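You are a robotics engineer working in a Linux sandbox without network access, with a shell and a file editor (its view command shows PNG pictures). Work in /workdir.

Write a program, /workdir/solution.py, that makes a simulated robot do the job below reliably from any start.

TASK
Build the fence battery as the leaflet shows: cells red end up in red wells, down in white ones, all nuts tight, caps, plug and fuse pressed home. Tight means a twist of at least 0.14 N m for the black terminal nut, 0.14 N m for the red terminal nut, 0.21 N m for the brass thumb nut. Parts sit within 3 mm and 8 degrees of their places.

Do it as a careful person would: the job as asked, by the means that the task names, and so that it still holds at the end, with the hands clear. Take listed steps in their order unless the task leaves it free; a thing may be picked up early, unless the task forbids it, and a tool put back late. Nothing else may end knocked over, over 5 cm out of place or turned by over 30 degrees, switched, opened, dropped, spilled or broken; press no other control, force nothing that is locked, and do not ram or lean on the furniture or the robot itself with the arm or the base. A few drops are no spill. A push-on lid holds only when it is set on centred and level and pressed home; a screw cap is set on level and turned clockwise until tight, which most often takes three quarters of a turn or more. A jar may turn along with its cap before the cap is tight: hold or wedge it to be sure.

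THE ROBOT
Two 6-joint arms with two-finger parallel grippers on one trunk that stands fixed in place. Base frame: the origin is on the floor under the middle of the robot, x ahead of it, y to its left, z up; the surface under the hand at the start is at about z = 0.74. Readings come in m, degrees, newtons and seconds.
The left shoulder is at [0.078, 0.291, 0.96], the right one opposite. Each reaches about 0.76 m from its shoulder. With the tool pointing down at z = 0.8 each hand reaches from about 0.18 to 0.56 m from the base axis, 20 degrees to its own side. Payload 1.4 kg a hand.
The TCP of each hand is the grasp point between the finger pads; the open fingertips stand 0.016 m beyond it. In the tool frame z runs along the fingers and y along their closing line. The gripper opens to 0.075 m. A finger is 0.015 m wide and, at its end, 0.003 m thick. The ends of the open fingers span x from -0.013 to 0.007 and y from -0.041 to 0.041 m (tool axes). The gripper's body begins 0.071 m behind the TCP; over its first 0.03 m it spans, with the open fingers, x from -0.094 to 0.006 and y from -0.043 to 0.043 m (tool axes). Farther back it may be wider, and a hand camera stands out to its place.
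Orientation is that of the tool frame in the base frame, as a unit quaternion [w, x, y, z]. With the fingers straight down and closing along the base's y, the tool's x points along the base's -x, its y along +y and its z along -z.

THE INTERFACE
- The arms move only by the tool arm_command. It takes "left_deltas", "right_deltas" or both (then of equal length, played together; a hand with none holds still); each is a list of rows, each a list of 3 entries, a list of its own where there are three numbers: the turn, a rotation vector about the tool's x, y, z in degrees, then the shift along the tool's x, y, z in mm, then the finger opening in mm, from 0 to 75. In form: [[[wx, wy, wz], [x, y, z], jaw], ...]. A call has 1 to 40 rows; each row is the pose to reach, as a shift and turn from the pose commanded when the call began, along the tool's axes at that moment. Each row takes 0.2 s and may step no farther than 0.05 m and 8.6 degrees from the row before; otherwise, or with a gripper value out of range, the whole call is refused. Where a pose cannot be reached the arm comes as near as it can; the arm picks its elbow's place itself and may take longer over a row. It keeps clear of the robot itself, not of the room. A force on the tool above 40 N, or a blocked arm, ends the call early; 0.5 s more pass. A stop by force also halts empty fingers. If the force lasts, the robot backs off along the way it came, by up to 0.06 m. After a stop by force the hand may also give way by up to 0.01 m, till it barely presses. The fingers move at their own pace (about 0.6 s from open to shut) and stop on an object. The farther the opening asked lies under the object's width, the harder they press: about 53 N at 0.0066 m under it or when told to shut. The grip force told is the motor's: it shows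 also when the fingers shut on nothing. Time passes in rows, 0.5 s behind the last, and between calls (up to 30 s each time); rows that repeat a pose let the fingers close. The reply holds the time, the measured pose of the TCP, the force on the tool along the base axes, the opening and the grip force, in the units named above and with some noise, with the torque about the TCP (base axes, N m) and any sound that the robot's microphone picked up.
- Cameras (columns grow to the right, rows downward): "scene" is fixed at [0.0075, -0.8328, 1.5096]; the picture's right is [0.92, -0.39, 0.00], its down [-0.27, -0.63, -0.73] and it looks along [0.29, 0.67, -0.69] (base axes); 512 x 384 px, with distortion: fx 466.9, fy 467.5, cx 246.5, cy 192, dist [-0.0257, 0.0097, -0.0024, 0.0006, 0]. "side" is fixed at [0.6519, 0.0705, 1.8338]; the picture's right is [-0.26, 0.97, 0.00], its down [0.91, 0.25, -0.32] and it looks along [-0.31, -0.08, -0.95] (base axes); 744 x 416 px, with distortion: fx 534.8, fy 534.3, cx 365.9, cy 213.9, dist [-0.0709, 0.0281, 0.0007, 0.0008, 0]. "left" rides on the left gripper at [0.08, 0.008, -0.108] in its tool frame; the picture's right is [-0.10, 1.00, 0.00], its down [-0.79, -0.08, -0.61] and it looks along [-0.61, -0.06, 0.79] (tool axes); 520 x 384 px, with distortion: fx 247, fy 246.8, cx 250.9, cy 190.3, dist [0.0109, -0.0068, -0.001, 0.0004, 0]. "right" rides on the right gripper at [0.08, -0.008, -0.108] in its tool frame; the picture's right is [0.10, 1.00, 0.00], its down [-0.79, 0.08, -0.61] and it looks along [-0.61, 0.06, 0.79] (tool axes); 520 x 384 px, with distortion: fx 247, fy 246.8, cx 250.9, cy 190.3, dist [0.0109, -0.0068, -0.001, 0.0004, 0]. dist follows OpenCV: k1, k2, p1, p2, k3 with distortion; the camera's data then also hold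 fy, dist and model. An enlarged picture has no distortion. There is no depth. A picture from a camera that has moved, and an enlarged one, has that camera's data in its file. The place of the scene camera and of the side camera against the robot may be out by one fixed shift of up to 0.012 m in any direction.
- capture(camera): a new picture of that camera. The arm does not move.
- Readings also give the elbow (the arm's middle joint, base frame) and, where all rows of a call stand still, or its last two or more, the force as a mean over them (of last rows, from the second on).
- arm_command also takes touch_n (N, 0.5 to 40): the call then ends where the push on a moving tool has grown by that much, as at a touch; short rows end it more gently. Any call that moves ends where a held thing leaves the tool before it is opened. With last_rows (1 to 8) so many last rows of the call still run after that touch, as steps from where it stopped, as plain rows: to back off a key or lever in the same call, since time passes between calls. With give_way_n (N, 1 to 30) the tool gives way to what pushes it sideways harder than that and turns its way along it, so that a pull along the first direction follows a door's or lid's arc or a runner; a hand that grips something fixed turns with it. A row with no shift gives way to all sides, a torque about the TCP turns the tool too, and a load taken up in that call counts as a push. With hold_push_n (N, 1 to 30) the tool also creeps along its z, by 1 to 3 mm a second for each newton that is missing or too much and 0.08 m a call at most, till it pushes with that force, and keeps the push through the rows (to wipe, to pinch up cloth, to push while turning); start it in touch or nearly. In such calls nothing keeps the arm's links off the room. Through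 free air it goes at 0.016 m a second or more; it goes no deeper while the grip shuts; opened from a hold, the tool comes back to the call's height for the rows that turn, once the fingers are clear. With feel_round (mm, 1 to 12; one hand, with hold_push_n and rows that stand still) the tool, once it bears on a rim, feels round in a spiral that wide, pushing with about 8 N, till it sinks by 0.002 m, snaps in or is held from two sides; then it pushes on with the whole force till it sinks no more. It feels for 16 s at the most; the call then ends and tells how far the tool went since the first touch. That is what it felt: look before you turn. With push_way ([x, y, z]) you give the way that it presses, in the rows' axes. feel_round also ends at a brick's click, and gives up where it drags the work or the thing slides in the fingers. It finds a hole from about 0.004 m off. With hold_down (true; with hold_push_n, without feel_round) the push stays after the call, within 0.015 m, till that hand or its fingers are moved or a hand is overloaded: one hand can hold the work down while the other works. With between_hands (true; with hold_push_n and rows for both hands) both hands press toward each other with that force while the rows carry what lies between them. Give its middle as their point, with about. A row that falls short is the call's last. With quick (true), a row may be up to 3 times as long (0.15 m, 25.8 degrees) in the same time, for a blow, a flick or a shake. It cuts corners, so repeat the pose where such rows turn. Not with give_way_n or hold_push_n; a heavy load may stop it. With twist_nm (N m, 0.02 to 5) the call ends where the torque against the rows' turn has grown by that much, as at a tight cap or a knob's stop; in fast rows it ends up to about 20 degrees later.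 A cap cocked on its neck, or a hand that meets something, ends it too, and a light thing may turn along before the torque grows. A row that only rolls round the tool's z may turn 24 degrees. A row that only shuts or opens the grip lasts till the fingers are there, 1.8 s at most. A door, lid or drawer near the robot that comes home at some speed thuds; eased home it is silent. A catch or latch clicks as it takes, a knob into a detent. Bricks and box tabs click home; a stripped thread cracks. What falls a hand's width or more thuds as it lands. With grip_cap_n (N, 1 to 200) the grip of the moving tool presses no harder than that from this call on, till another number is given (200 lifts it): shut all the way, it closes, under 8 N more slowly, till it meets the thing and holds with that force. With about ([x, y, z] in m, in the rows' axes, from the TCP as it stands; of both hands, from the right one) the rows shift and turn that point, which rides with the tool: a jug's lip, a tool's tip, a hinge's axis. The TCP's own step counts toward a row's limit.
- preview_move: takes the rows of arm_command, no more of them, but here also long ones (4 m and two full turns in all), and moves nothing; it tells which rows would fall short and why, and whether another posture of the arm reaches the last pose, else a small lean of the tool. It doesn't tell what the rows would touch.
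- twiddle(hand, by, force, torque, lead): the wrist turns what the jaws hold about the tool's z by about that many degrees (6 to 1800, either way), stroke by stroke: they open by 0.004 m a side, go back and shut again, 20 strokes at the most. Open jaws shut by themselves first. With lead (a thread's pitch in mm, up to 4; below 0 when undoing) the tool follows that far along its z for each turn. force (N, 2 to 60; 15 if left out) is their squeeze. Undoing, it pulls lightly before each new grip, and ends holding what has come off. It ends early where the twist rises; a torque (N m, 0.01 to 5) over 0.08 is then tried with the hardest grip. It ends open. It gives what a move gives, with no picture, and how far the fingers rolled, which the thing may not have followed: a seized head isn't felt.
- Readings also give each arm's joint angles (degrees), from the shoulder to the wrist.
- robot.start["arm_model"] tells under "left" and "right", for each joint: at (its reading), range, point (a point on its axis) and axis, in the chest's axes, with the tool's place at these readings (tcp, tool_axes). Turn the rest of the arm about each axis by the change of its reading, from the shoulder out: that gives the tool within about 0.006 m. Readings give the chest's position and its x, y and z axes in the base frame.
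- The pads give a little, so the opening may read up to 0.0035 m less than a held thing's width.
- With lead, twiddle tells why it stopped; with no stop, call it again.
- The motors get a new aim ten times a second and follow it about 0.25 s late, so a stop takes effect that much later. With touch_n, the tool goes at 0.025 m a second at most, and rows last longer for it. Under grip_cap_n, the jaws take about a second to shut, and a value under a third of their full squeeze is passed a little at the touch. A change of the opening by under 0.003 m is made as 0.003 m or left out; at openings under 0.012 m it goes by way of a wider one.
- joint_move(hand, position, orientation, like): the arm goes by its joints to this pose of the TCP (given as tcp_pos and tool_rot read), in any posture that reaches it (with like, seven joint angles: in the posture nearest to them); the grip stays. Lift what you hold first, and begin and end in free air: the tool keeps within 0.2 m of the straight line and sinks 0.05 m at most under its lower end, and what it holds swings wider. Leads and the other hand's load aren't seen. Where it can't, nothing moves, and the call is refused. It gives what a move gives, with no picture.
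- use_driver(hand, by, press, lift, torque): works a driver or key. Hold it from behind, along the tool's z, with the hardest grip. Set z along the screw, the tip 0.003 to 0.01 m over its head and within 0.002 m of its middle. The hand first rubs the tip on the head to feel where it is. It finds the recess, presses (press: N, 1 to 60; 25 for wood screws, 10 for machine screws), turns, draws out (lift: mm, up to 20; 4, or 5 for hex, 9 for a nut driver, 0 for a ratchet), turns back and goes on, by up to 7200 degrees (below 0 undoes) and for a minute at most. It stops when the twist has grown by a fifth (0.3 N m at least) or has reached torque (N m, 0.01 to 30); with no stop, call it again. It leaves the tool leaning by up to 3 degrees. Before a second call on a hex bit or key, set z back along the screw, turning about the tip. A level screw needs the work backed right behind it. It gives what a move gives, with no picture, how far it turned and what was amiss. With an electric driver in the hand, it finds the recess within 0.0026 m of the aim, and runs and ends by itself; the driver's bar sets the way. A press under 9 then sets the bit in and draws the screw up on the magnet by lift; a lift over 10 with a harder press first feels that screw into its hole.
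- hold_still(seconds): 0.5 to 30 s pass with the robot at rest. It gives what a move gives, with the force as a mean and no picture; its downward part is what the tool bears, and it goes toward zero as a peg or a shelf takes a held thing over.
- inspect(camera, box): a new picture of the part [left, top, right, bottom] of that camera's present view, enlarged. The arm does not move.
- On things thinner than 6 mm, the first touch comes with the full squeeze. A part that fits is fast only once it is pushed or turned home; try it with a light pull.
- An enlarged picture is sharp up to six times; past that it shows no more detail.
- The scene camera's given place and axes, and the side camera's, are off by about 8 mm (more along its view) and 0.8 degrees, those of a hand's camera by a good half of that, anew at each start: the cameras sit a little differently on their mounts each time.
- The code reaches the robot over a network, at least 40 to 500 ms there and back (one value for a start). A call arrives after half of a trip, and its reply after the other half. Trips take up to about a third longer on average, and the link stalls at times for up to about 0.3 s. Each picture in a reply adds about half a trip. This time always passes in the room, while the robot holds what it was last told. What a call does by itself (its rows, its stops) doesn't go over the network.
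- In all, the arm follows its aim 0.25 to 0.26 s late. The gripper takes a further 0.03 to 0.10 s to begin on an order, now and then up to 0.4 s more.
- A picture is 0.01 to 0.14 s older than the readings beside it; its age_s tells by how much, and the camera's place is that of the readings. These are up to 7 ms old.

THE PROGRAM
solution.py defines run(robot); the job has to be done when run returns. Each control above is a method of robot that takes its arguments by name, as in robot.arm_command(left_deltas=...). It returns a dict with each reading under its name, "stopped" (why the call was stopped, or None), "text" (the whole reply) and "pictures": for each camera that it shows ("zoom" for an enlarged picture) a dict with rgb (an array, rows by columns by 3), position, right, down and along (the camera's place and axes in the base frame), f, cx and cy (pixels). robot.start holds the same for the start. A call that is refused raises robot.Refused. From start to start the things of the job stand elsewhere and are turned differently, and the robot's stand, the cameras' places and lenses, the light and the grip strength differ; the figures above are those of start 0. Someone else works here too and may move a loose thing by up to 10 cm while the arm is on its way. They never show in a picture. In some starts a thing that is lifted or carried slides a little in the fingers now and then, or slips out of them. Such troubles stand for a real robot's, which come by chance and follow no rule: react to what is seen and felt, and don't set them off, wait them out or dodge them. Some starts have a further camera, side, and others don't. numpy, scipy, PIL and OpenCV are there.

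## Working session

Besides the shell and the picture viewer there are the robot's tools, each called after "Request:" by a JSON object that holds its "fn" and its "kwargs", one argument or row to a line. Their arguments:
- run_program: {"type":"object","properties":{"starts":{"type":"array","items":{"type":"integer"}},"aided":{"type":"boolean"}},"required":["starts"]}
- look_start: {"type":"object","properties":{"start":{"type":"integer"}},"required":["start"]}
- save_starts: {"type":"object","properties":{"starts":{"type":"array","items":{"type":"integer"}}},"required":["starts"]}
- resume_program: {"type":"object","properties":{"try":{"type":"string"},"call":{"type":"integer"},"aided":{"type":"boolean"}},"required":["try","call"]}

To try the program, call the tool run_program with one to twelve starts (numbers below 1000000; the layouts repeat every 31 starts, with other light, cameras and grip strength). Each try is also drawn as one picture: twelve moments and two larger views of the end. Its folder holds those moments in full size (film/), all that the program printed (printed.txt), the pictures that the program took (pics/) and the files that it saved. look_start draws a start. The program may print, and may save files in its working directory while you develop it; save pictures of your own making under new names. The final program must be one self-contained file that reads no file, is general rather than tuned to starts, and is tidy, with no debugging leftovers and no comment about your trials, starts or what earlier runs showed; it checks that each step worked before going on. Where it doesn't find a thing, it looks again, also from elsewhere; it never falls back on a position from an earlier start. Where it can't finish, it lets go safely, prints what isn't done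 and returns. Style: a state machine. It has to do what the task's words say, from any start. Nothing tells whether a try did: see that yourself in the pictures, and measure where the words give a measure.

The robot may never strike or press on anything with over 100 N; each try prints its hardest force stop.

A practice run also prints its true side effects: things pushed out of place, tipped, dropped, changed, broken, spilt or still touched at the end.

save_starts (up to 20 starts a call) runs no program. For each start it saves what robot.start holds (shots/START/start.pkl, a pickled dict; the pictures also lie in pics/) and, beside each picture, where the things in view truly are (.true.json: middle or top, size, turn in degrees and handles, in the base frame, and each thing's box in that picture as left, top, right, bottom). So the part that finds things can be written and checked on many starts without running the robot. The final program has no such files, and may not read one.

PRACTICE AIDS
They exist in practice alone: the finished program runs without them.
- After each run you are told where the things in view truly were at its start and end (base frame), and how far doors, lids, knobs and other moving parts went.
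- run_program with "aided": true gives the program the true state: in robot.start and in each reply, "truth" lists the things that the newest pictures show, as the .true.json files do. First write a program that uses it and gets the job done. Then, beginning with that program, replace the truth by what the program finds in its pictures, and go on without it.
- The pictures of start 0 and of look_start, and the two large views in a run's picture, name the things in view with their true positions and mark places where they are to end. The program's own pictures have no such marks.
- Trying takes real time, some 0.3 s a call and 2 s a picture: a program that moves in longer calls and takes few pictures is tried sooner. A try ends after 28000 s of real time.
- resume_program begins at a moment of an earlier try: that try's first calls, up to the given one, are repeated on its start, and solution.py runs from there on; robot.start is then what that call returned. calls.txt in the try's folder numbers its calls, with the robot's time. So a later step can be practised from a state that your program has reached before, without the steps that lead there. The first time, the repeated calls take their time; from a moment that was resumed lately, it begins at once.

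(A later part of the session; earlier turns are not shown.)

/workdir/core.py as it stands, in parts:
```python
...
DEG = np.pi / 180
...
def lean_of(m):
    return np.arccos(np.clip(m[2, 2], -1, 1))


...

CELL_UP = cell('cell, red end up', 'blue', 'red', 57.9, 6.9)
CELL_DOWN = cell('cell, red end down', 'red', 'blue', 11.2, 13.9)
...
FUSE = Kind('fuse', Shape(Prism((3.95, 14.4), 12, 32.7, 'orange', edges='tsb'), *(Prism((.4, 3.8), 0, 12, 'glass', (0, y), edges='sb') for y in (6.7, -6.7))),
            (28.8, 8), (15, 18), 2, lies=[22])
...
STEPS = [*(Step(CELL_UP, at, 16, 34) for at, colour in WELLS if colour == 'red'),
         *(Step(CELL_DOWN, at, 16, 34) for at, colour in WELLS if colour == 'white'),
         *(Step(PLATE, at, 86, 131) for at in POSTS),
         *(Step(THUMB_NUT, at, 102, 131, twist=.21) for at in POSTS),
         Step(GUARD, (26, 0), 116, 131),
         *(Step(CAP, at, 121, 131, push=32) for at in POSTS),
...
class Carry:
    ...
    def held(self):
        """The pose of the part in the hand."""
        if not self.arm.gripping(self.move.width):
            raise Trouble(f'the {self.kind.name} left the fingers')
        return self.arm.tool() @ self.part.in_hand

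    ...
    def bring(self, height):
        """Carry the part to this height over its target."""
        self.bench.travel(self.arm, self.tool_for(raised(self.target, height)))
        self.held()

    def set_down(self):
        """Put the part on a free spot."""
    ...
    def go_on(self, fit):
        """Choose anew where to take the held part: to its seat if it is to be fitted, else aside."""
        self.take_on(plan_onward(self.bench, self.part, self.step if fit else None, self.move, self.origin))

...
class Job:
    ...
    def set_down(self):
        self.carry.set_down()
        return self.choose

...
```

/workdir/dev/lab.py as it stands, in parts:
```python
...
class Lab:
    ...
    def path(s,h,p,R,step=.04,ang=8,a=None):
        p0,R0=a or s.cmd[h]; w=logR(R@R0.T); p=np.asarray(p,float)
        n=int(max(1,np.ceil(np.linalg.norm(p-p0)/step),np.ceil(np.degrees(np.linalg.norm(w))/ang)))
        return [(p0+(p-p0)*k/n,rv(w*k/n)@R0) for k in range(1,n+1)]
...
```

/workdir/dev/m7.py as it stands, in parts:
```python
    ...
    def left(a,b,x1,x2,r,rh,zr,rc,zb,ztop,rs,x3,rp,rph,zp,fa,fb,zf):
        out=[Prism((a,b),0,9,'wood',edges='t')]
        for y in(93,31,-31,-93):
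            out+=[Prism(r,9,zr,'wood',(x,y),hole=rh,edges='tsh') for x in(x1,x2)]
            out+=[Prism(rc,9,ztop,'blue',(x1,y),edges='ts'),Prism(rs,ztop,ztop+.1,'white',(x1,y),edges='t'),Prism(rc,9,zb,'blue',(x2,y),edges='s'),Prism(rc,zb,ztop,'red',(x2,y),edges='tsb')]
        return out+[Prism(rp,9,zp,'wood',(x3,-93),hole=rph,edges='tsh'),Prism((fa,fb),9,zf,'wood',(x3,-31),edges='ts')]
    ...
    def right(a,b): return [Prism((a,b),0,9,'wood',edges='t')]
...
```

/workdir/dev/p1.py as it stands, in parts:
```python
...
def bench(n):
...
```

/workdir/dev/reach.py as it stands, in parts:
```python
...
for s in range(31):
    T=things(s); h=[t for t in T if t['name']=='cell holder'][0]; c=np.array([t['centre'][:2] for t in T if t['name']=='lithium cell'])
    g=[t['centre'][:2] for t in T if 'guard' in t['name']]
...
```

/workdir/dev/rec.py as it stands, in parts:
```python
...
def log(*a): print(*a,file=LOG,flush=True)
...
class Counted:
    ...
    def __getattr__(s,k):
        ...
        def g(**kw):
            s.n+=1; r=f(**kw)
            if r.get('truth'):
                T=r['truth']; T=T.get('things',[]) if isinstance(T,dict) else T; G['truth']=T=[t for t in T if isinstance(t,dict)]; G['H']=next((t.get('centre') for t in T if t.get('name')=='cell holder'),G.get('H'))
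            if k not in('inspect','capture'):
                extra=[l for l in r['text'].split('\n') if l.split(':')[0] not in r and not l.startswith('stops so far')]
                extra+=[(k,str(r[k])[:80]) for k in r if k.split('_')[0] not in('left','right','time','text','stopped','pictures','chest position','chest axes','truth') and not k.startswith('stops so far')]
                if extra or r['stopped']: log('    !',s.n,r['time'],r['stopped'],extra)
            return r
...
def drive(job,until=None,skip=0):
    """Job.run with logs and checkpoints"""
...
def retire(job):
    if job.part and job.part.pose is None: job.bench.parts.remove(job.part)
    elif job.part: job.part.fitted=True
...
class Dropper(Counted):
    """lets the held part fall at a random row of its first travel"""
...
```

```bash
cd /workdir && for s in 14 2 12; do echo "#### $s"; grep -E "DROP|TROUBLE|SKIPPED|  plan|EXAMINED|    !" runs/041_start$s/log.txt | sed -e 's/array//g; s/cell, red end/c/; s/  */ /g; s/ scores//; s/ open 52 rel 46//; s/sweep 0 //; s/lithium cell//' | grep -v "stopped on its way" | grep -v "final cost" | cut -c1-150; done
```

```text
#### 14
 ! 2 2.2 None [("right joints allow a turn about the tool's z of", '[140.0, -110.0]')]
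 ! 4 7.0 None [("left joints allow a turn about the tool's z of", '[170.0, -70.0]')]
 ! 5 8.5 None [("left joints allow a turn about the tool's z of", '[170.0, -70.0]')]
 ! 7 10.4 None [("left joints allow a turn about the tool's z of", '[170.0, -70.0]')]
 ! 9 12.4 None [("left joints allow a turn about the tool's z of", '[170.0, -70.0]')]
 ! 11 13.7 None [("left joints allow a turn about the tool's z of", '[170.0, -70.0]')]
 ! 12 17.1 None [("left joints allow a turn about the tool's z of", '[110.0, -140.0]')]
 ! 13 19.6 None [("right joints allow a turn about the tool's z of", '[100.0, -140.0]')]
 ! 14 21.2 None [("right joints allow a turn about the tool's z of", '[100.0, -140.0]')]
 ! 16 23.1 None [("right joints allow a turn about the tool's z of", '[100.0, -140.0]')]
 ! 18 25.0 None [("right joints allow a turn about the tool's z of", '[100.0, -140.0]')]
 ! 20 26.2 None [("right joints allow a turn about the tool's z of", '[100.0, -140.0]')]
 ! 21 28.0 None [("right joints allow a turn about the tool's z of", '[80.0, -160.0]')]
 ! 23 30.5 None [("right joints allow a turn about the tool's z of", '[120.0, -120.0]')]
 ! 25 33.0 None [("right joints allow a turn about the tool's z of", '[180.0, -60.0]')]
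 ! 27 35.2 None [("right joints allow a turn about the tool's z of", '[180.0, -60.0]')]
 ! 29 37.7 None [("right joints allow a turn about the tool's z of", '[140.0, -90.0]')]
 ! 31 40.5 None [("right joints allow a turn about the tool's z of", '[110.0, -130.0]')]
 ! 33 43.2 None [("right joints allow a turn about the tool's z of", '[80.0, -150.0]')]
 ! 35 45.7 None [("right joints allow a turn about the tool's z of", '[60.0, -180.0]')]
 ! 37 47.9 None [("right joints allow a turn about the tool's z of", '[70.0, -170.0]')]
 ! 39 50.6 None [("right joints allow a turn about the tool's z of", '[120.0, -120.0]')]
 ! 41 55.0 None [("right joints allow a turn about the tool's z of", '[180.0, -70.0]')]
 ! 43 57.5 None [("right joints allow a turn about the tool's z of", '[120.0, -120.0]')]
 ! 45 59.4 None [("right joints allow a turn about the tool's z of", '[120.0, -120.0]')]
 ! 47 61.1 None [("right joints allow a turn about the tool's z of", '[120.0, -120.0]')]
 ! 49 62.8 None [("right joints allow a turn about the tool's z of", '[120.0, -120.0]')]
 ! 51 64.7 None [("right joints allow a turn about the tool's z of", '[120.0, -120.0]')]
 ! 53 66.8 None [("right joints allow a turn about the tool's z of", '[120.0, -120.0]')]
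 ! 55 68.7 None [("right joints allow a turn about the tool's z of", '[120.0, -120.0]')]
 ! 57 70.8 None [("right joints allow a turn about the tool's z of", '[130.0, -130.0]')]
 ! 59 72.9 None [("right joints allow a turn about the tool's z of", '[130.0, -130.0]')]
 ! 61 74.4 None [("right joints allow a turn about the tool's z of", '[130.0, -130.0]')]
 ! 63 76.9 None [("right joints allow a turn about the tool's z of", '[130.0, -130.0]')]
 ! 65 78.8 None [("right joints allow a turn about the tool's z of", '[130.0, -120.0]')]
 ! 67 90.3 None [("right joints allow a turn about the tool's z of", '[150.0, -100.0]')]
 ! 68 95.3 None [("left joints allow a turn about the tool's z of", '[120.0, -120.0]')]
 ! 70 98.1 None [("left joints allow a turn about the tool's z of", '[170.0, -70.0]')]
 ! 72 100.3 None [("left joints allow a turn about the tool's z of", '[90.0, -50.0]')]
 ! 74 102.8 None [("left joints allow a turn about the tool's z of", '[150.0, -90.0]')]
 ! 76 105.3 None [("left joints allow a turn about the tool's z of", '[110.0, -120.0]')]
 ! 78 107.8 None [("left joints allow a turn about the tool's z of", '[80.0, -160.0]')]
 ! 80 110.1 None [("left joints allow a turn about the tool's z of", '[50.0, -50.0]')]
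 ! 82 112.4 None [("left joints allow a turn about the tool's z of", '[70.0, -170.0]')]
 ! 84 115.0 None [("left joints allow a turn about the tool's z of", '[120.0, -120.0]')]
 ! 86 118.9 None [("left joints allow a turn about the tool's z of", '[130.0, -130.0]')]
 ! 88 121.8 None [("left joints allow a turn about the tool's z of", '[120.0, -120.0]')]
 ! 90 123.7 None [("left joints allow a turn about the tool's z of", '[120.0, -120.0]')]
 ! 92 125.4 None [("left joints allow a turn about the tool's z of", '[120.0, -120.0]')]
 ! 94 127.3 None [("left joints allow a turn about the tool's z of", '[120.0, -120.0]')]
 ! 96 129.0 None [("left joints allow a turn about the tool's z of", '[120.0, -120.0]')]
 ! 98 130.9 None [("left joints allow a turn about the tool's z of", '[120.0, -120.0]')]
 ! 100 132.8 None [("left joints allow a turn about the tool's z of", '[130.0, -120.0]')]
 ! 102 134.7 None [("left joints allow a turn about the tool's z of", '[140.0, -130.0]')]
 ! 104 136.6 None [("left joints allow a turn about the tool's z of", '[140.0, -130.0]')]
 ! 106 138.1 None [("left joints allow a turn about the tool's z of", '[130.0, -130.0]')]
 ! 108 140.9 None [("left joints allow a turn about the tool's z of", '[130.0, -130.0]')]
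 ! 110 143.0 None [("left joints allow a turn about the tool's z of", '[130.0, -120.0]')]
 ! 112 153.7 None [("left joints allow a turn about the tool's z of", '[130.0, -110.0]')]
 ! 115 157.6 None [("left joints allow a turn about the tool's z of", '[130.0, -110.0]')]
 ! 116 160.3 None [("left joints allow a turn about the tool's z of", '[130.0, -110.0]')]
 ! 117 163.1 None [("left joints allow a turn about the tool's z of", '[130.0, -110.0]')]
 ! 118 166.9 None [("left joints allow a turn about the tool's z of", '[130.0, -110.0]')]
 ! 120 168.4 None [("left joints allow a turn about the tool's z of", '[130.0, -110.0]')]
 ! 121 172.2 None [("left joints allow a turn about the tool's z of", '[130.0, -110.0]')]
 ! 123 177.4 None [("left joints allow a turn about the tool's z of", '[40.0, -40.0]')]
 ! 126 181.1 None [("left joints allow a turn about the tool's z of", '[40.0, -50.0]')]
 ! 129 184.5 None [("left joints allow a turn about the tool's z of", '[40.0, -50.0]')]
 ! 130 186.3 None [("left joints allow a turn about the tool's z of", '[40.0, -50.0]')]
 ! 131 189.7 None [("left joints allow a turn about the tool's z of", '[40.0, -60.0]')]
 ! 134 194.2 None [("left joints allow a turn about the tool's z of", '[40.0, -190.0]')]
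 ! 137 195.7 None [("left joints allow a turn about the tool's z of", '[40.0, -190.0]')]
 ! 138 197.1 None [("left joints allow a turn about the tool's z of", '[40.0, -190.0]')]
 ! 139 200.7 None [("left joints allow a turn about the tool's z of", '[40.0, -60.0]')]
 ! 142 206.8 None [("left joints allow a turn about the tool's z of", '[130.0, -110.0]')]
 ! 145 210.7 None [("left joints allow a turn about the tool's z of", '[130.0, -110.0]')]
 ! 146 213.5 None [("left joints allow a turn about the tool's z of", '[130.0, -110.0]')]
 ! 147 216.3 None [("left joints allow a turn about the tool's z of", '[130.0, -110.0]')]
 ! 148 220.1 None [("left joints allow a turn about the tool's z of", '[130.0, -110.0]')]
 ! 150 223.0 None [("left joints allow a turn about the tool's z of", '[130.0, -110.0]')]
 ! 151 225.8 None [("left joints allow a turn about the tool's z of", '[130.0, -110.0]')]
 ! 152 228.5 None [("left joints allow a turn about the tool's z of", '[130.0, -110.0]')]
 ! 153 229.9 None [("left joints allow a turn about the tool's z of", '[130.0, -110.0]')]
 ! 154 233.7 None [("left joints allow a turn about the tool's z of", '[130.0, -110.0]')]
 ! 156 237.3 None [("left joints allow a turn about the tool's z of", '[120.0, -120.0]')]
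DROP c up row 3 of 19 at [0.6 0.1 0.9] open 0.0
 ! 158 239.2 None [("left joints allow a turn about the tool's z of", '[120.0, -120.0]')]
 ! 159 240.2 None [("left joints allow a turn about the tool's z of", '[120.0, -120.0]')]
 ! 160 241.4 None [("left joints allow a turn about the tool's z of", '[120.0, -120.0]')]
 ! 161 245.0 None [("left joints allow a turn about the tool's z of", '[120.0, -120.0]')]
 ! 162 247.0 None [("left joints allow a turn about the tool's z of", '[120.0, -120.0]')]
 ! 164 248.7 None [("left joints allow a turn about the tool's z of", '[120.0, -120.0]')]
 ! 166 250.4 None [("left joints allow a turn about the tool's z of", '[120.0, -120.0]')]
 ! 168 252.3 None [("left joints allow a turn about the tool's z of", '[120.0, -120.0]')]
 ! 170 254.0 None [("left joints allow a turn about the tool's z of", '[120.0, -120.0]')]
 ! 172 255.7 None [("left joints allow a turn about the tool's z of", '[120.0, -120.0]')]
 ! 174 257.8 None [("left joints allow a turn about the tool's z of", '[120.0, -120.0]')]
 ! 176 261.9 None [("left joints allow a turn about the tool's z of", '[120.0, -120.0]')]
 ! 178 265.1 None [("left joints allow a turn about the tool's z of", '[40.0, -60.0]')]
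 EXAMINED [530. 205. 773.] lean 104 ('', 105, ([-6.2, 5.2, -0. ]))
 plan c down left via cost 0.3 tilt 10 head 10>-30 hold 51.2
 ! 180 271.3 None [("left joints allow a turn about the tool's z of", '[140.0, -90.0]')]
 ! 183 275.3 None [("left joints allow a turn about the tool's z of", '[140.0, -90.0]')]
 ! 184 278.1 None [("left joints allow a turn about the tool's z of", '[140.0, -90.0]')]
 ! 185 282.1 None [("left joints allow a turn about the tool's z of", '[140.0, -90.0]')]
 ! 187 285.1 None [("left joints allow a turn about the tool's z of", '[140.0, -90.0]')]
 ! 188 286.6 None [("left joints allow a turn about the tool's z of", '[140.0, -90.0]')]
 ! 189 290.2 None [("left joints allow a turn about the tool's z of", '[140.0, -90.0]')]
 ! 191 294.9 None [("left joints allow a turn about the tool's z of", '[120.0, -120.0]')]
DROP c down row 7 of 16 at [0.4 0.1 0.9] open 0.0
 ! 193 296.8 None [("left joints allow a turn about the tool's z of", '[120.0, -120.0]')]
 ! 194 297.8 None [("left joints allow a turn about the tool's z of", '[120.0, -120.0]')]
 ! 195 299.0 None [("left joints allow a turn about the tool's z of", '[120.0, -120.0]')]
 ! 196 302.6 None [("left joints allow a turn about the tool's z of", '[120.0, -120.0]')]
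 ! 197 304.8 None [("left joints allow a turn about the tool's z of", '[120.0, -120.0]')]
 EXAMINED [531. 203. 773.] lean 105 ('', 105, ([-5.9, 3.3, 0.3]))
 plan c up left via cost 5.1 tilt 41 open 46 rel 46 head -31>-110 hold 21.5
 ! 199 308.8 None [("left joints allow a turn about the tool's z of", '[90.0, -140.0]')]
 ! 202 312.7 None [("left joints allow a turn about the tool's z of", '[90.0, -140.0]')]
 ! 203 316.9 None [("left joints allow a turn about the tool's z of", '[90.0, -140.0]')]
 ! 205 319.8 None [("left joints allow a turn about the tool's z of", '[90.0, -140.0]')]
 ! 206 322.6 None [("left joints allow a turn about the tool's z of", '[90.0, -140.0]')]
 ! 207 324.0 None [("left joints allow a turn about the tool's z of", '[90.0, -140.0]')]
 ! 208 327.8 None [("left joints allow a turn about the tool's z of", '[90.0, -140.0]')]
 ! 210 335.2 None [("left joints allow a turn about the tool's z of", '[80.0, -160.0]')]
 ! 212 338.4 None [("left joints allow a turn about the tool's z of", '[80.0, -160.0]')]
 ! 213 342.5 None [("left joints allow a turn about the tool's z of", '[80.0, -160.0]')]
 ! 214 343.4 None [("left joints allow a turn about the tool's z of", '[80.0, -160.0]')]
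 ! 215 344.6 None [("left joints allow a turn about the tool's z of", '[80.0, -160.0]')]
 ! 216 349.4 None [("left joints allow a turn about the tool's z of", '[80.0, -160.0]')]
 ! 217 355.1 None [("left joints allow a turn about the tool's z of", '[110.0, -140.0]')]
 ! 219 362.3 None [("right joints allow a turn about the tool's z of", '[120.0, -110.0]')]
 ! 222 364.8 None [("right joints allow a turn about the tool's z of", '[120.0, -110.0]')]
 ! 225 368.7 None [("right joints allow a turn about the tool's z of", '[120.0, -110.0]')]
 ! 226 371.5 None [("right joints allow a turn about the tool's z of", '[120.0, -110.0]')]
 ! 227 375.5 None [("right joints allow a turn about the tool's z of", '[120.0, -110.0]')]
 ! 229 378.4 None [("right joints allow a turn about the tool's z of", '[120.0, -110.0]')]
 ! 230 381.2 None [("right joints allow a turn about the tool's z of", '[120.0, -110.0]')]
 ! 231 382.5 None [("right joints allow a turn about the tool's z of", '[120.0, -110.0]')]
 ! 232 386.3 None [("right joints allow a turn about the tool's z of", '[120.0, -110.0]')]
 ! 234 391.9 None [("right joints allow a turn about the tool's z of", '[140.0, -100.0]')]
 ! 237 396.8 None [("right joints allow a turn about the tool's z of", '[140.0, -100.0]')]
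 ! 240 400.2 None [("right joints allow a turn about the tool's z of", '[140.0, -100.0]')]
 ! 241 403.2 None [("right joints allow a turn about the tool's z of", '[140.0, -100.0]')]
 ! 242 405.0 None [("right joints allow a turn about the tool's z of", '[140.0, -100.0]')]
 ! 243 408.4 None [("right joints allow a turn about the tool's z of", '[140.0, -100.0]')]
 ! 246 412.6 None [("right joints allow a turn about the tool's z of", '[140.0, -100.0]')]
 ! 249 414.1 None [("right joints allow a turn about the tool's z of", '[140.0, -100.0]')]
 ! 250 415.5 None [("right joints allow a turn about the tool's z of", '[140.0, -100.0]')]
 ! 251 419.2 None [("right joints allow a turn about the tool's z of", '[140.0, -100.0]')]
 ! 254 424.8 None [("right joints allow a turn about the tool's z of", '[150.0, -110.0]')]
 ! 255 428.8 None [("left joints allow a turn about the tool's z of", '[120.0, -110.0]')]
 ! 258 432.9 None [("left joints allow a turn about the tool's z of", '[120.0, -110.0]')]
 ! 259 436.7 None [("left joints allow a turn about the tool's z of", '[120.0, -110.0]')]
 ! 261 438.2 None [("left joints allow a turn about the tool's z of", '[120.0, -110.0]')]
 ! 262 441.9 None [("left joints allow a turn about the tool's z of", '[120.0, -110.0]')]
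 ! 264 446.6 None [("left joints allow a turn about the tool's z of", '[110.0, -120.0]')]
 ! 267 450.1 None [("left joints allow a turn about the tool's z of", '[110.0, -120.0]')]
 ! 270 453.7 None [("left joints allow a turn about the tool's z of", '[110.0, -120.0]')]
 ! 271 455.4 None [("left joints allow a turn about the tool's z of", '[110.0, -120.0]')]
 ! 272 458.8 None [("left joints allow a turn about the tool's z of", '[110.0, -120.0]')]
 ! 275 463.1 None [("left joints allow a turn about the tool's z of", '[110.0, -120.0]')]
 ! 278 464.6 None [("left joints allow a turn about the tool's z of", '[110.0, -120.0]')]
 ! 279 466.0 None [("left joints allow a turn about the tool's z of", '[110.0, -120.0]')]
 ! 280 469.5 None [("left joints allow a turn about the tool's z of", '[110.0, -120.0]')]
 ! 283 474.5 None [("left joints allow a turn about the tool's z of", '[120.0, -120.0]')]
 ! 286 478.4 None [("left joints allow a turn about the tool's z of", '[110.0, -120.0]')]
 ! 287 481.1 None [("left joints allow a turn about the tool's z of", '[110.0, -120.0]')]
 ! 288 484.9 None [("left joints allow a turn about the tool's z of", '[110.0, -120.0]')]
 ! 290 486.4 None [("left joints allow a turn about the tool's z of", '[110.0, -120.0]')]
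< truncated lines 173-1409 >
...nts allow a turn about the tool's z of", '[120.0, -110.0]')]
 ! 427 749.0 None [("right joints allow a turn about the tool's z of", '[120.0, -110.0]')]
 ! 428 753.0 None [("right joints allow a turn about the tool's z of", '[120.0, -110.0]')]
 ! 430 756.4 None [("right joints allow a turn about the tool's z of", '[120.0, -110.0]')]
 ! 431 757.8 None [("right joints allow a turn about the tool's z of", '[120.0, -110.0]')]
 ! 432 761.6 None [("right joints allow a turn about the tool's z of", '[120.0, -110.0]')]
 ! 434 770.7 None [("right joints allow a turn about the tool's z of", '[60.0, -180.0]')]
 ! 435 772.1 None [("right joints allow a turn about the tool's z of", '[60.0, -180.0]')]
 ! 437 775.4 None [("right joints allow a turn about the tool's z of", '[60.0, -180.0]')]
 ! 438 779.5 None [("right joints allow a turn about the tool's z of", '[60.0, -180.0]')]
 ! 439 780.5 None [("right joints allow a turn about the tool's z of", '[60.0, -180.0]')]
 ! 440 781.7 None [("right joints allow a turn about the tool's z of", '[60.0, -180.0]')]
 ! 441 785.7 None [("right joints allow a turn about the tool's z of", '[60.0, -180.0]')]
 ! 442 792.2 None [("right joints allow a turn about the tool's z of", '[130.0, -120.0]')]
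 ! 445 796.3 None [("right joints allow a turn about the tool's z of", '[120.0, -120.0]')]
 ! 446 800.4 None [("right joints allow a turn about the tool's z of", '[120.0, -120.0]')]
 ! 448 802.1 None [("right joints allow a turn about the tool's z of", '[120.0, -120.0]')]
 ! 449 805.9 None [("right joints allow a turn about the tool's z of", '[120.0, -120.0]')]
 ! 451 808.0 stopped in row 5 (right hand): the held thing left the tool; the commanded pose is now the measured one [("right joints allow a turn abou
 ! 453 810.1 None [("right joints allow a turn about the tool's z of", '[120.0, -120.0]')]
 ! 454 811.1 None [("right joints allow a turn about the tool's z of", '[120.0, -120.0]')]
 ! 455 812.4 None [("right joints allow a turn about the tool's z of", '[120.0, -120.0]')]
 ! 456 816.0 None [("right joints allow a turn about the tool's z of", '[120.0, -120.0]')]
 ! 457 817.9 None [("right joints allow a turn about the tool's z of", '[120.0, -130.0]')]
 ! 459 819.9 None [("right joints allow a turn about the tool's z of", '[120.0, -120.0]')]
 ! 461 821.8 None [("right joints allow a turn about the tool's z of", '[120.0, -130.0]')]
 ! 463 824.4 None [("right joints allow a turn about the tool's z of", '[50.0, -210.0]')]
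 ! 465 826.5 None [("right joints allow a turn about the tool's z of", '[50.0, -210.0]')]
 ! 467 829.1 None [("right joints allow a turn about the tool's z of", '[120.0, -130.0]')]
 ! 469 831.0 None [("right joints allow a turn about the tool's z of", '[120.0, -120.0]')]
 ! 471 833.8 None [("right joints allow a turn about the tool's z of", '[80.0, -160.0]')]
 ! 474 837.9 None [("right joints allow a turn about the tool's z of", '[80.0, -160.0]')]
 ! 475 841.9 None [("right joints allow a turn about the tool's z of", '[80.0, -160.0]')]
 ! 477 843.6 None [("right joints allow a turn about the tool's z of", '[80.0, -160.0]')]
 ! 478 847.3 None [("right joints allow a turn about the tool's z of", '[80.0, -160.0]')]
 ! 480 853.0 None [("right joints allow a turn about the tool's z of", '[30.0, -210.0]')]
 ! 483 856.7 None [("right joints allow a turn about the tool's z of", '[30.0, -210.0]')]
 ! 486 860.4 None [("right joints allow a turn about the tool's z of", '[30.0, -210.0]')]
 ! 487 863.5 None [("right joints allow a turn about the tool's z of", '[30.0, -210.0]')]
 ! 488 865.3 None [("right joints allow a turn about the tool's z of", '[30.0, -210.0]')]
 ! 489 868.7 None [("right joints allow a turn about the tool's z of", '[30.0, -210.0]')]
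 ! 492 873.4 None [("right joints allow a turn about the tool's z of", '[30.0, -210.0]')]
 ! 495 875.1 None [("right joints allow a turn about the tool's z of", '[30.0, -200.0]')]
 ! 496 876.5 None [("right joints allow a turn about the tool's z of", '[30.0, -200.0]')]
 ! 497 880.4 None [("right joints allow a turn about the tool's z of", '[30.0, -70.0]')]
 ! 500 887.8 None [("right joints allow a turn about the tool's z of", '[120.0, -120.0]')]
 ! 503 891.9 None [("right joints allow a turn about the tool's z of", '[120.0, -120.0]')]
 ! 504 894.7 None [("right joints allow a turn about the tool's z of", '[120.0, -120.0]')]
 ! 505 898.8 None [("right joints allow a turn about the tool's z of", '[120.0, -120.0]')]
 ! 507 900.4 None [("right joints allow a turn about the tool's z of", '[120.0, -120.0]')]
 ! 508 904.2 None [("right joints allow a turn about the tool's z of", '[120.0, -120.0]')]
 ! 510 911.6 None [("right joints allow a turn about the tool's z of", '[40.0, -200.0]')]
 ! 513 915.3 None [("right joints allow a turn about the tool's z of", '[40.0, -200.0]')]
 ! 516 918.9 None [("right joints allow a turn about the tool's z of", '[40.0, -200.0]')]
 ! 517 921.9 None [("right joints allow a turn about the tool's z of", '[40.0, -200.0]')]
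 ! 518 923.7 None [("right joints allow a turn about the tool's z of", '[40.0, -200.0]')]
 ! 519 927.2 None [("right joints allow a turn about the tool's z of", '[40.0, -200.0]')]
 ! 522 931.6 None [("right joints allow a turn about the tool's z of", '[40.0, -200.0]')]
 ! 525 933.2 None [("right joints allow a turn about the tool's z of", '[40.0, -200.0]')]
 ! 526 934.7 None [("right joints allow a turn about the tool's z of", '[40.0, -200.0]')]
 ! 527 938.5 None [("right joints allow a turn about the tool's z of", '[40.0, -200.0]')]
 ! 530 942.7 None [("right joints allow a turn about the tool's z of", '[140.0, -110.0]')]
 ! 532 947.6 None [("left joints allow a turn about the tool's z of", '[110.0, -120.0]')]
 ! 535 951.7 None [("left joints allow a turn about the tool's z of", '[110.0, -130.0]')]
 ! 536 955.5 None [("left joints allow a turn about the tool's z of", '[110.0, -130.0]')]
 ! 538 958.6 None [("left joints allow a turn about the tool's z of", '[110.0, -130.0]')]
 ! 539 961.4 None [("left joints allow a turn about the tool's z of", '[110.0, -130.0]')]
 ! 540 962.9 None [("left joints allow a turn about the tool's z of", '[110.0, -130.0]')]
 ! 541 966.5 None [("left joints allow a turn about the tool's z of", '[110.0, -130.0]')]
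 ! 543 970.5 None [("left joints allow a turn about the tool's z of", '[110.0, -130.0]')]
DROP c down row 3 of 23 at [0.5 0.2 1. ] open 0.0
 ! 545 972.5 None [("left joints allow a turn about the tool's z of", '[110.0, -130.0]')]
 ! 546 973.5 None [("left joints allow a turn about the tool's z of", '[110.0, -130.0]')]
 ! 547 974.8 None [("left joints allow a turn about the tool's z of", '[110.0, -130.0]')]
 ! 548 978.4 None [("left joints allow a turn about the tool's z of", '[110.0, -130.0]')]
 ! 549 980.2 None [("left joints allow a turn about the tool's z of", '[120.0, -120.0]')]
 ! 551 982.5 None [("left joints allow a turn about the tool's z of", '[120.0, -120.0]')]
 ! 553 984.3 None [("left joints allow a turn about the tool's z of", '[120.0, -120.0]')]
 ! 555 986.4 None [("left joints allow a turn about the tool's z of", '[120.0, -120.0]')]
 ! 557 988.2 None [("left joints allow a turn about the tool's z of", '[120.0, -130.0]')]
 ! 559 990.0 None [("left joints allow a turn about the tool's z of", '[120.0, -120.0]')]
 ! 561 992.1 None [("left joints allow a turn about the tool's z of", '[120.0, -120.0]')]
 ! 563 995.0 None [("left joints allow a turn about the tool's z of", '[120.0, -120.0]')]
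 EXAMINED [486. 177. 772.] lean 102 ('', 78, ([ 5.7, -0.6, 0.7]))
 plan c down left via cost 1.4 tilt 57 head -22>-100 hold 30.8
 ! 565 1001.1 None [("left joints allow a turn about the tool's z of", '[110.0, -120.0]')]
 ! 568 1005.4 None [("left joints allow a turn about the tool's z of", '[110.0, -120.0]')]
 ! 569 1008.2 None [("left joints allow a turn about the tool's z of", '[110.0, -120.0]')]
 ! 570 1012.4 None [("left joints allow a turn about the tool's z of", '[110.0, -120.0]')]
 ! 572 1014.2 None [("left joints allow a turn about the tool's z of", '[110.0, -120.0]')]
 ! 573 1018.0 None [("left joints allow a turn about the tool's z of", '[110.0, -120.0]')]
 ! 575 1025.9 None [("left joints allow a turn about the tool's z of", '[60.0, -180.0]')]
 ! 577 1029.2 None [("left joints allow a turn about the tool's z of", '[60.0, -180.0]')]
 ! 578 1033.0 None [("left joints allow a turn about the tool's z of", '[60.0, -180.0]')]
 ! 579 1034.0 None [("left joints allow a turn about the tool's z of", '[60.0, -180.0]')]
 ! 580 1035.7 None [("left joints allow a turn about the tool's z of", '[60.0, -180.0]')]
 ! 581 1040.1 None [("left joints allow a turn about the tool's z of", '[60.0, -180.0]')]
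 ! 582 1046.6 None [("left joints allow a turn about the tool's z of", '[120.0, -120.0]')]
 ! 585 1050.7 None [("left joints allow a turn about the tool's z of", '[120.0, -120.0]')]
 ! 586 1054.5 None [("left joints allow a turn about the tool's z of", '[120.0, -120.0]')]
 ! 588 1057.6 None [("left joints allow a turn about the tool's z of", '[120.0, -120.0]')]
 ! 589 1059.1 None [("left joints allow a turn about the tool's z of", '[120.0, -120.0]')]
 ! 590 1062.7 None [("left joints allow a turn about the tool's z of", '[120.0, -120.0]')]
 ! 592 1068.5 None [("left joints allow a turn about the tool's z of", '[180.0, -50.0]')]
 ! 595 1072.5 None [("left joints allow a turn about the tool's z of", '[180.0, -50.0]')]
 ! 598 1076.2 None [("left joints allow a turn about the tool's z of", '[180.0, -50.0]')]
 ! 599 1078.0 None [("left joints allow a turn about the tool's z of", '[180.0, -50.0]')]
 ! 600 1081.5 None [("left joints allow a turn about the tool's z of", '[180.0, -50.0]')]
 ! 603 1085.8 None [("left joints allow a turn about the tool's z of", '[180.0, -50.0]')]
 ! 606 1087.6 None [("left joints allow a turn about the tool's z of", '[180.0, -50.0]')]
 ! 607 1089.0 None [("left joints allow a turn about the tool's z of", '[180.0, -50.0]')]
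 ! 608 1092.7 None [("left joints allow a turn about the tool's z of", '[180.0, -50.0]')]
 plan c down left via cost 2.6 tilt 10 head -0>-30 hold 51.2
 ! 611 1100.1 None [("left joints allow a turn about the tool's z of", '[120.0, -120.0]')]
 ! 614 1104.2 None [("left joints allow a turn about the tool's z of", '[120.0, -120.0]')]
 ! 615 1107.1 None [("left joints allow a turn about the tool's z of", '[120.0, -120.0]')]
 ! 616 1111.1 None [("left joints allow a turn about the tool's z of", '[120.0, -120.0]')]
 ! 618 1112.8 None [("left joints allow a turn about the tool's z of", '[120.0, -120.0]')]
 ! 619 1116.7 None [("left joints allow a turn about the tool's z of", '[120.0, -120.0]')]
 ! 621 1120.6 None [("left joints allow a turn about the tool's z of", '[120.0, -120.0]')]
DROP c down row 3 of 16 at [0.5 0.2 0.9] open 0.0
 ! 623 1122.7 None [("left joints allow a turn about the tool's z of", '[120.0, -120.0]')]
 ! 624 1123.7 None [("left joints allow a turn about the tool's z of", '[120.0, -120.0]')]
 ! 625 1125.0 None [("left joints allow a turn about the tool's z of", '[120.0, -120.0]')]
 ! 626 1128.6 None [("left joints allow a turn about the tool's z of", '[120.0, -120.0]')]
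 ! 627 1130.7 None [("left joints allow a turn about the tool's z of", '[120.0, -120.0]')]
 ! 629 1132.7 None [("left joints allow a turn about the tool's z of", '[120.0, -120.0]')]
 ! 631 1134.6 None [("left joints allow a turn about the tool's z of", '[120.0, -120.0]')]
 ! 633 1136.6 None [("left joints allow a turn about the tool's z of", '[120.0, -130.0]')]
 ! 635 1138.5 None [("left joints allow a turn about the tool's z of", '[130.0, -130.0]')]
 ! 637 1140.3 None [("left joints allow a turn about the tool's z of", '[120.0, -120.0]')]
 ! 639 1142.4 None [("left joints allow a turn about the tool's z of", '[120.0, -120.0]')]
 ! 641 1146.0 None [("left joints allow a turn about the tool's z of", '[90.0, -150.0]')]
 ! 643 1150.4 None [("left joints allow a turn about the tool's z of", '[180.0, -60.0]')]
 EXAMINED [490. 301. 773.] lean 104 ('', 77, ([7.4, 2.2, 0.5]))
 plan c down left via cost 1.4 tilt 54 head 25>80 hold 30.9
 ! 645 1156.4 None [("left joints allow a turn about the tool's z of", '[140.0, -100.0]')]
 ! 648 1160.8 None [("left joints allow a turn about the tool's z of", '[140.0, -90.0]')]
 ! 649 1165.1 None [("left joints allow a turn about the tool's z of", '[140.0, -90.0]')]
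 ! 651 1166.9 None [("left joints allow a turn about the tool's z of", '[140.0, -90.0]')]
 ! 652 1170.5 None [("left joints allow a turn about the tool's z of", '[140.0, -90.0]')]
 ! 654 1178.4 None [("left joints allow a turn about the tool's z of", '[170.0, -60.0]')]
 ! 656 1181.8 None [("left joints allow a turn about the tool's z of", '[170.0, -60.0]')]
 ! 657 1185.8 None [("left joints allow a turn about the tool's z of", '[170.0, -60.0]')]
 ! 658 1186.8 None [("left joints allow a turn about the tool's z of", '[170.0, -60.0]')]
 ! 659 1188.3 None [("left joints allow a turn about the tool's z of", '[170.0, -60.0]')]
 ! 660 1192.7 None [("left joints allow a turn about the tool's z of", '[170.0, -60.0]')]
 ! 661 1196.4 None [("left joints allow a turn about the tool's z of", '[100.0, -150.0]')]
 ! 663 1205.3 None [("right joints allow a turn about the tool's z of", '[120.0, -120.0]')]
 ! 666 1209.5 None [("right joints allow a turn about the tool's z of", '[120.0, -120.0]')]
 ! 667 1212.4 None [("right joints allow a turn about the tool's z of", '[120.0, -120.0]')]
 ! 668 1215.2 None [("right joints allow a turn about the tool's z of", '[120.0, -120.0]')]
 ! 669 1219.0 None [("right joints allow a turn about the tool's z of", '[120.0, -120.0]')]
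 ! 671 1222.1 None [("right joints allow a turn about the tool's z of", '[120.0, -120.0]')]
 ! 672 1225.0 None [("right joints allow a turn about the tool's z of", '[120.0, -120.0]')]
 ! 673 1226.4 None [("right joints allow a turn about the tool's z of", '[120.0, -120.0]')]
 ! 674 1230.2 None [("right joints allow a turn about the tool's z of", '[120.0, -120.0]')]
 ! 676 1237.3 None [("right joints allow a turn about the tool's z of", '[140.0, -100.0]')]
 ! 679 1241.2 None [("right joints allow a turn about the tool's z of", '[140.0, -100.0]')]
 ! 682 1245.1 None [("right joints allow a turn about the tool's z of", '[140.0, -100.0]')]
 ! 683 1246.9 None [("right joints allow a turn about the tool's z of", '[140.0, -100.0]')]
 ! 684 1250.3 None [("right joints allow a turn about the tool's z of", '[140.0, -100.0]')]
 ! 687 1255.3 None [("right joints allow a turn about the tool's z of", '[140.0, -100.0]')]
 ! 690 1257.1 None [("right joints allow a turn about the tool's z of", '[140.0, -100.0]')]
 ! 691 1258.5 None [("right joints allow a turn about the tool's z of", '[140.0, -100.0]')]
 ! 692 1262.2 None [("right joints allow a turn about the tool's z of", '[140.0, -100.0]')]
 ! 695 1266.5 None [("right joints allow a turn about the tool's z of", '[140.0, -110.0]')]
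```

```bash
cd /workdir && sed -i "s/and not k.startswith('stops so far')\]/and not k.startswith('stops so far') and 'joints allow' not in k]/" dev/rec.py && cat > dev/sum.sh <<'E'
#!/bin/bash
# compact story of a run
for r in "$@"; do echo "#### $r"; grep -E "DROP|TROUBLE|SKIPPED|  plan.* via|EXAMINED|thud|held thing left|Traceback" /workdir/runs/$r/log.txt | grep -v "stopped on its way" | sed -e 's/array//g; s/cell, red end/c/; s/  */ /g; s/ open [0-9]* rel [0-9]*//; s/sweep 0 //; s/lithium cell//; s/ open 0.0//; s/; the commanded pose.*//; s/\[(.[a-z]* joints allow[^)]*)//' | cut -c1-110 | head -${N:-45}; done
E
chmod +x dev/sum.sh; dev/sum.sh 041_start14 041_start2; grep -h -o -i "sound[^)]*)" runs/041_*/log.txt | sort | uniq -c | head
```

```text
#### 041_start14
DROP c up row 3 of 19 at [0.6 0.1 0.9]
 EXAMINED [530. 205. 773.] lean 104 ('', 105, ([-6.2, 5.2, -0. ]))
 plan c down left via cost 0.3 tilt 10 head 10>-30 hold 51.2
DROP c down row 7 of 16 at [0.4 0.1 0.9]
 EXAMINED [531. 203. 773.] lean 105 ('', 105, ([-5.9, 3.3, 0.3]))
 plan c up left via cost 5.1 tilt 41 head -31>-110 hold 21.5
 ! 293 494.6 None , ('heard', 'thud')]
DROP c up row 6 of 28 at [0.6 0.3 1. ]
 EXAMINED [527. 324. 774.] lean 106 ('', 106, ([-7.9, 1.7, 0.8]))
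 plan c down left via cost 0.3 tilt 10 head 0>-30 hold 51.2
 ! 324 543.1 None , ('heard', 'thud')]
DROP c down row 5 of 20 at [0.5 0.2 0.9]
 EXAMINED [527. 324. 773.] lean 106 ('', 106, ([-8. , 2.3, 0.4]))
 plan c up left via cost 1.0 tilt 46 head -34>100 hold 41.3
 ! 388 671.1 None , ('heard', 'thud')]
DROP c down row 6 of 21 at [0.5 0.1 1. ]
 EXAMINED [458. 148. 766.] lean 91 ('', 90, ([-6.1, 0.1, 0.7]))
 plan c down left via cost 3.3 tilt 26 head -88>-60 hold 25.1
 EXAMINED [558. 52. 756.] lean 90 ('', 90, ([-1. , 3.6, 0.2]))
TROUBLE no arm can take the c down where it lies
 EXAMINED [441. 321. 771.] lean 102 ('', 79, ([-10.7, 1. , 0.4]))
 plan c down left via cost 1.6 tilt 52 head -20>100 hold 30.9
 EXAMINED [557. 50. 757.] lean 91 ('', 90, ([-3.4, 2.5, 0.6]))
 plan c down left via cost 9.8 tilt 24 head -35>57 hold 48.5
 EXAMINED [338. 105. 766.] lean 91 ('', 90, ([-5.2, -0.2, 0.6]))
 plan c down left via cost 1.1 tilt 26 head 56>-80 hold 45.1
 plan c down left via cost 2.6 tilt 10 head -10>-30 hold 51.2
DROP c down row 3 of 14 at [0.5 0.2 0.9]
 EXAMINED [445. 273. 767.] lean 93 ('', 88, ([-8.6, 1.6, 0.6]))
 plan c down left via cost 1.3 tilt 43 head 6>80 hold 30.9
 plan c down left via cost 2.7 tilt 10 head 20>-40 hold 51.2
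#### 041_start2
DROP c up row 3 of 19 at [0.6 0.1 0.9]
 EXAMINED [646. 67. 756.] lean 90 ('', 90, ([-1.4, 3.1, 0.1]))
 plan c up left via cost 1.5 tilt 35 head -4>-120 hold 41.1
 plan c up left via cost 3.2 tilt 30 head -10>-30 hold 53.5
DROP c up row 6 of 19 at [0.5 0.1 0.9]
 EXAMINED [640. 138. 771.] lean 86 ('', 90, ([ 0.1, 0.3, -5.9]))
 plan c down left via cost 0.4 tilt 20 head 20>-20 hold 52.4
 ! 246 413.2 None , ('heard', 'thud')]
DROP c down row 7 of 15 at [0.4 0.2 0.9]
 EXAMINED [636. 140. 776.] lean 91 ('', 90, ([-3.9, 3.1, -0.6]))
 plan c up left via cost 10.5 tilt 31 head -47>71 hold 48.7
 EXAMINED [412. 178. 765.] lean 91 ('', 90, ([-5.2, -1.1, 0.4]))
 plan c up left via cost 0.9 tilt 26 head 71>-60 hold 45.1
DROP c up row 1 of 19 at [0.6 0.2 0.9]
 EXAMINED [723. 187. 757.] lean 91 ('', 90, ([-4.7, 7.7, 0.8]))
 plan c up left via cost 11.6 tilt 47 head 25>71 hold 49.2
 EXAMINED [399. 182. 765.] lean 91 ('', 90, ([-5.8, -0.8, 0.2]))
 plan c up left via cost 1.5 tilt 32 head 70>-70 hold 45.1
 ! 447 825.1 None , ('heard', 'thud')]
DROP c up row 6 of 28 at [0.6 0.3 1. ]
DROP c down row 4 of 22 at [0.6 0.2 1. ]
TROUBLE the c down does not lie where it was seen
TROUBLE a c down was not found
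TROUBLE a c down was not found
SKIPPED c down
 EXAMINED [530. 203. 773.] lean 104 ('', 77, ([-3.7, 4.4, 0.8]))
 plan c down left via cost 1.5 tilt 54 head -20>-100 hold 30.9
 ! 1019 1639.6 None , ('heard', 'thud')]
DROP c down row 7 of 24 at [0.6 0.2 1. ]
 EXAMINED [547. 215. 770.] lean 100 ('', 81, ([-3.2, 1.1, 0.5]))
 plan c down left via cost 1.3 tilt 35 head 16>100 hold 50.5
 plan c down left via cost 2.6 tilt 15 head -0>-30 hold 51.8
DROP c down row 5 of 17 at [0.5 0.2 0.9]
 EXAMINED [480. 282. 765.] lean 89 ('', 90, ([-6.8, 0.9, 0.4]))
 plan c down left via cost 3.6 tilt 39 head -18>-100 hold 50.1
 plan c down left via cost 2.7 tilt 10 head 19>-40 hold 51.2
```

```bash
cd /workdir && cat >> dev/rec.py <<'E'
class Rehearsal(Job):
    """a part that was dropped and taken up again is put aside instead of being fitted"""
    def insert(s):
        r=s.bench.left.robot
        if id(s.part) not in vars(r).get('seen',()): s.carry.bring(s.todo[0].mouth+.022)
        c=s.carry; log('RECOVERED',c.kind.name,'in hand lean %.0f'%(lean_of(c.held())/DEG),[(t['name'],t['tilt']) for t in G.get('truth',[]) if norm(t['centre']-c.held()[:3,3])<.04])
        c.go_on(False); c.set_down()
        if c.kind is FUSE: s.part.pose=None
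        s.todo.pop(0); retire(s); s.part=s.carry=None; s.troubles=0; s.bench.left.shunned=[]; s.bench.right.shunned=[]
        return s.choose
def rehearse(robot,steps,skip=3):
    r=Dropper(robot); r.p,r.late=1,0; job=r.job=Rehearsal(r); job.todo=[STEPS[i] for i in steps]
    drive(job,skip=skip)
E
sed -i 's/DROP|TROUBLE/DROP|RECOVERED|TROUBLE/; s/|thud//' dev/sum.sh
cat > solution.py <<'E'
import sys; sys.path[:0]=['/workdir/dev']
from rec import *
def run(robot):
    rehearse(robot,range(8,19))
E
cp -r src bak/042
```

```text
(no output)
```

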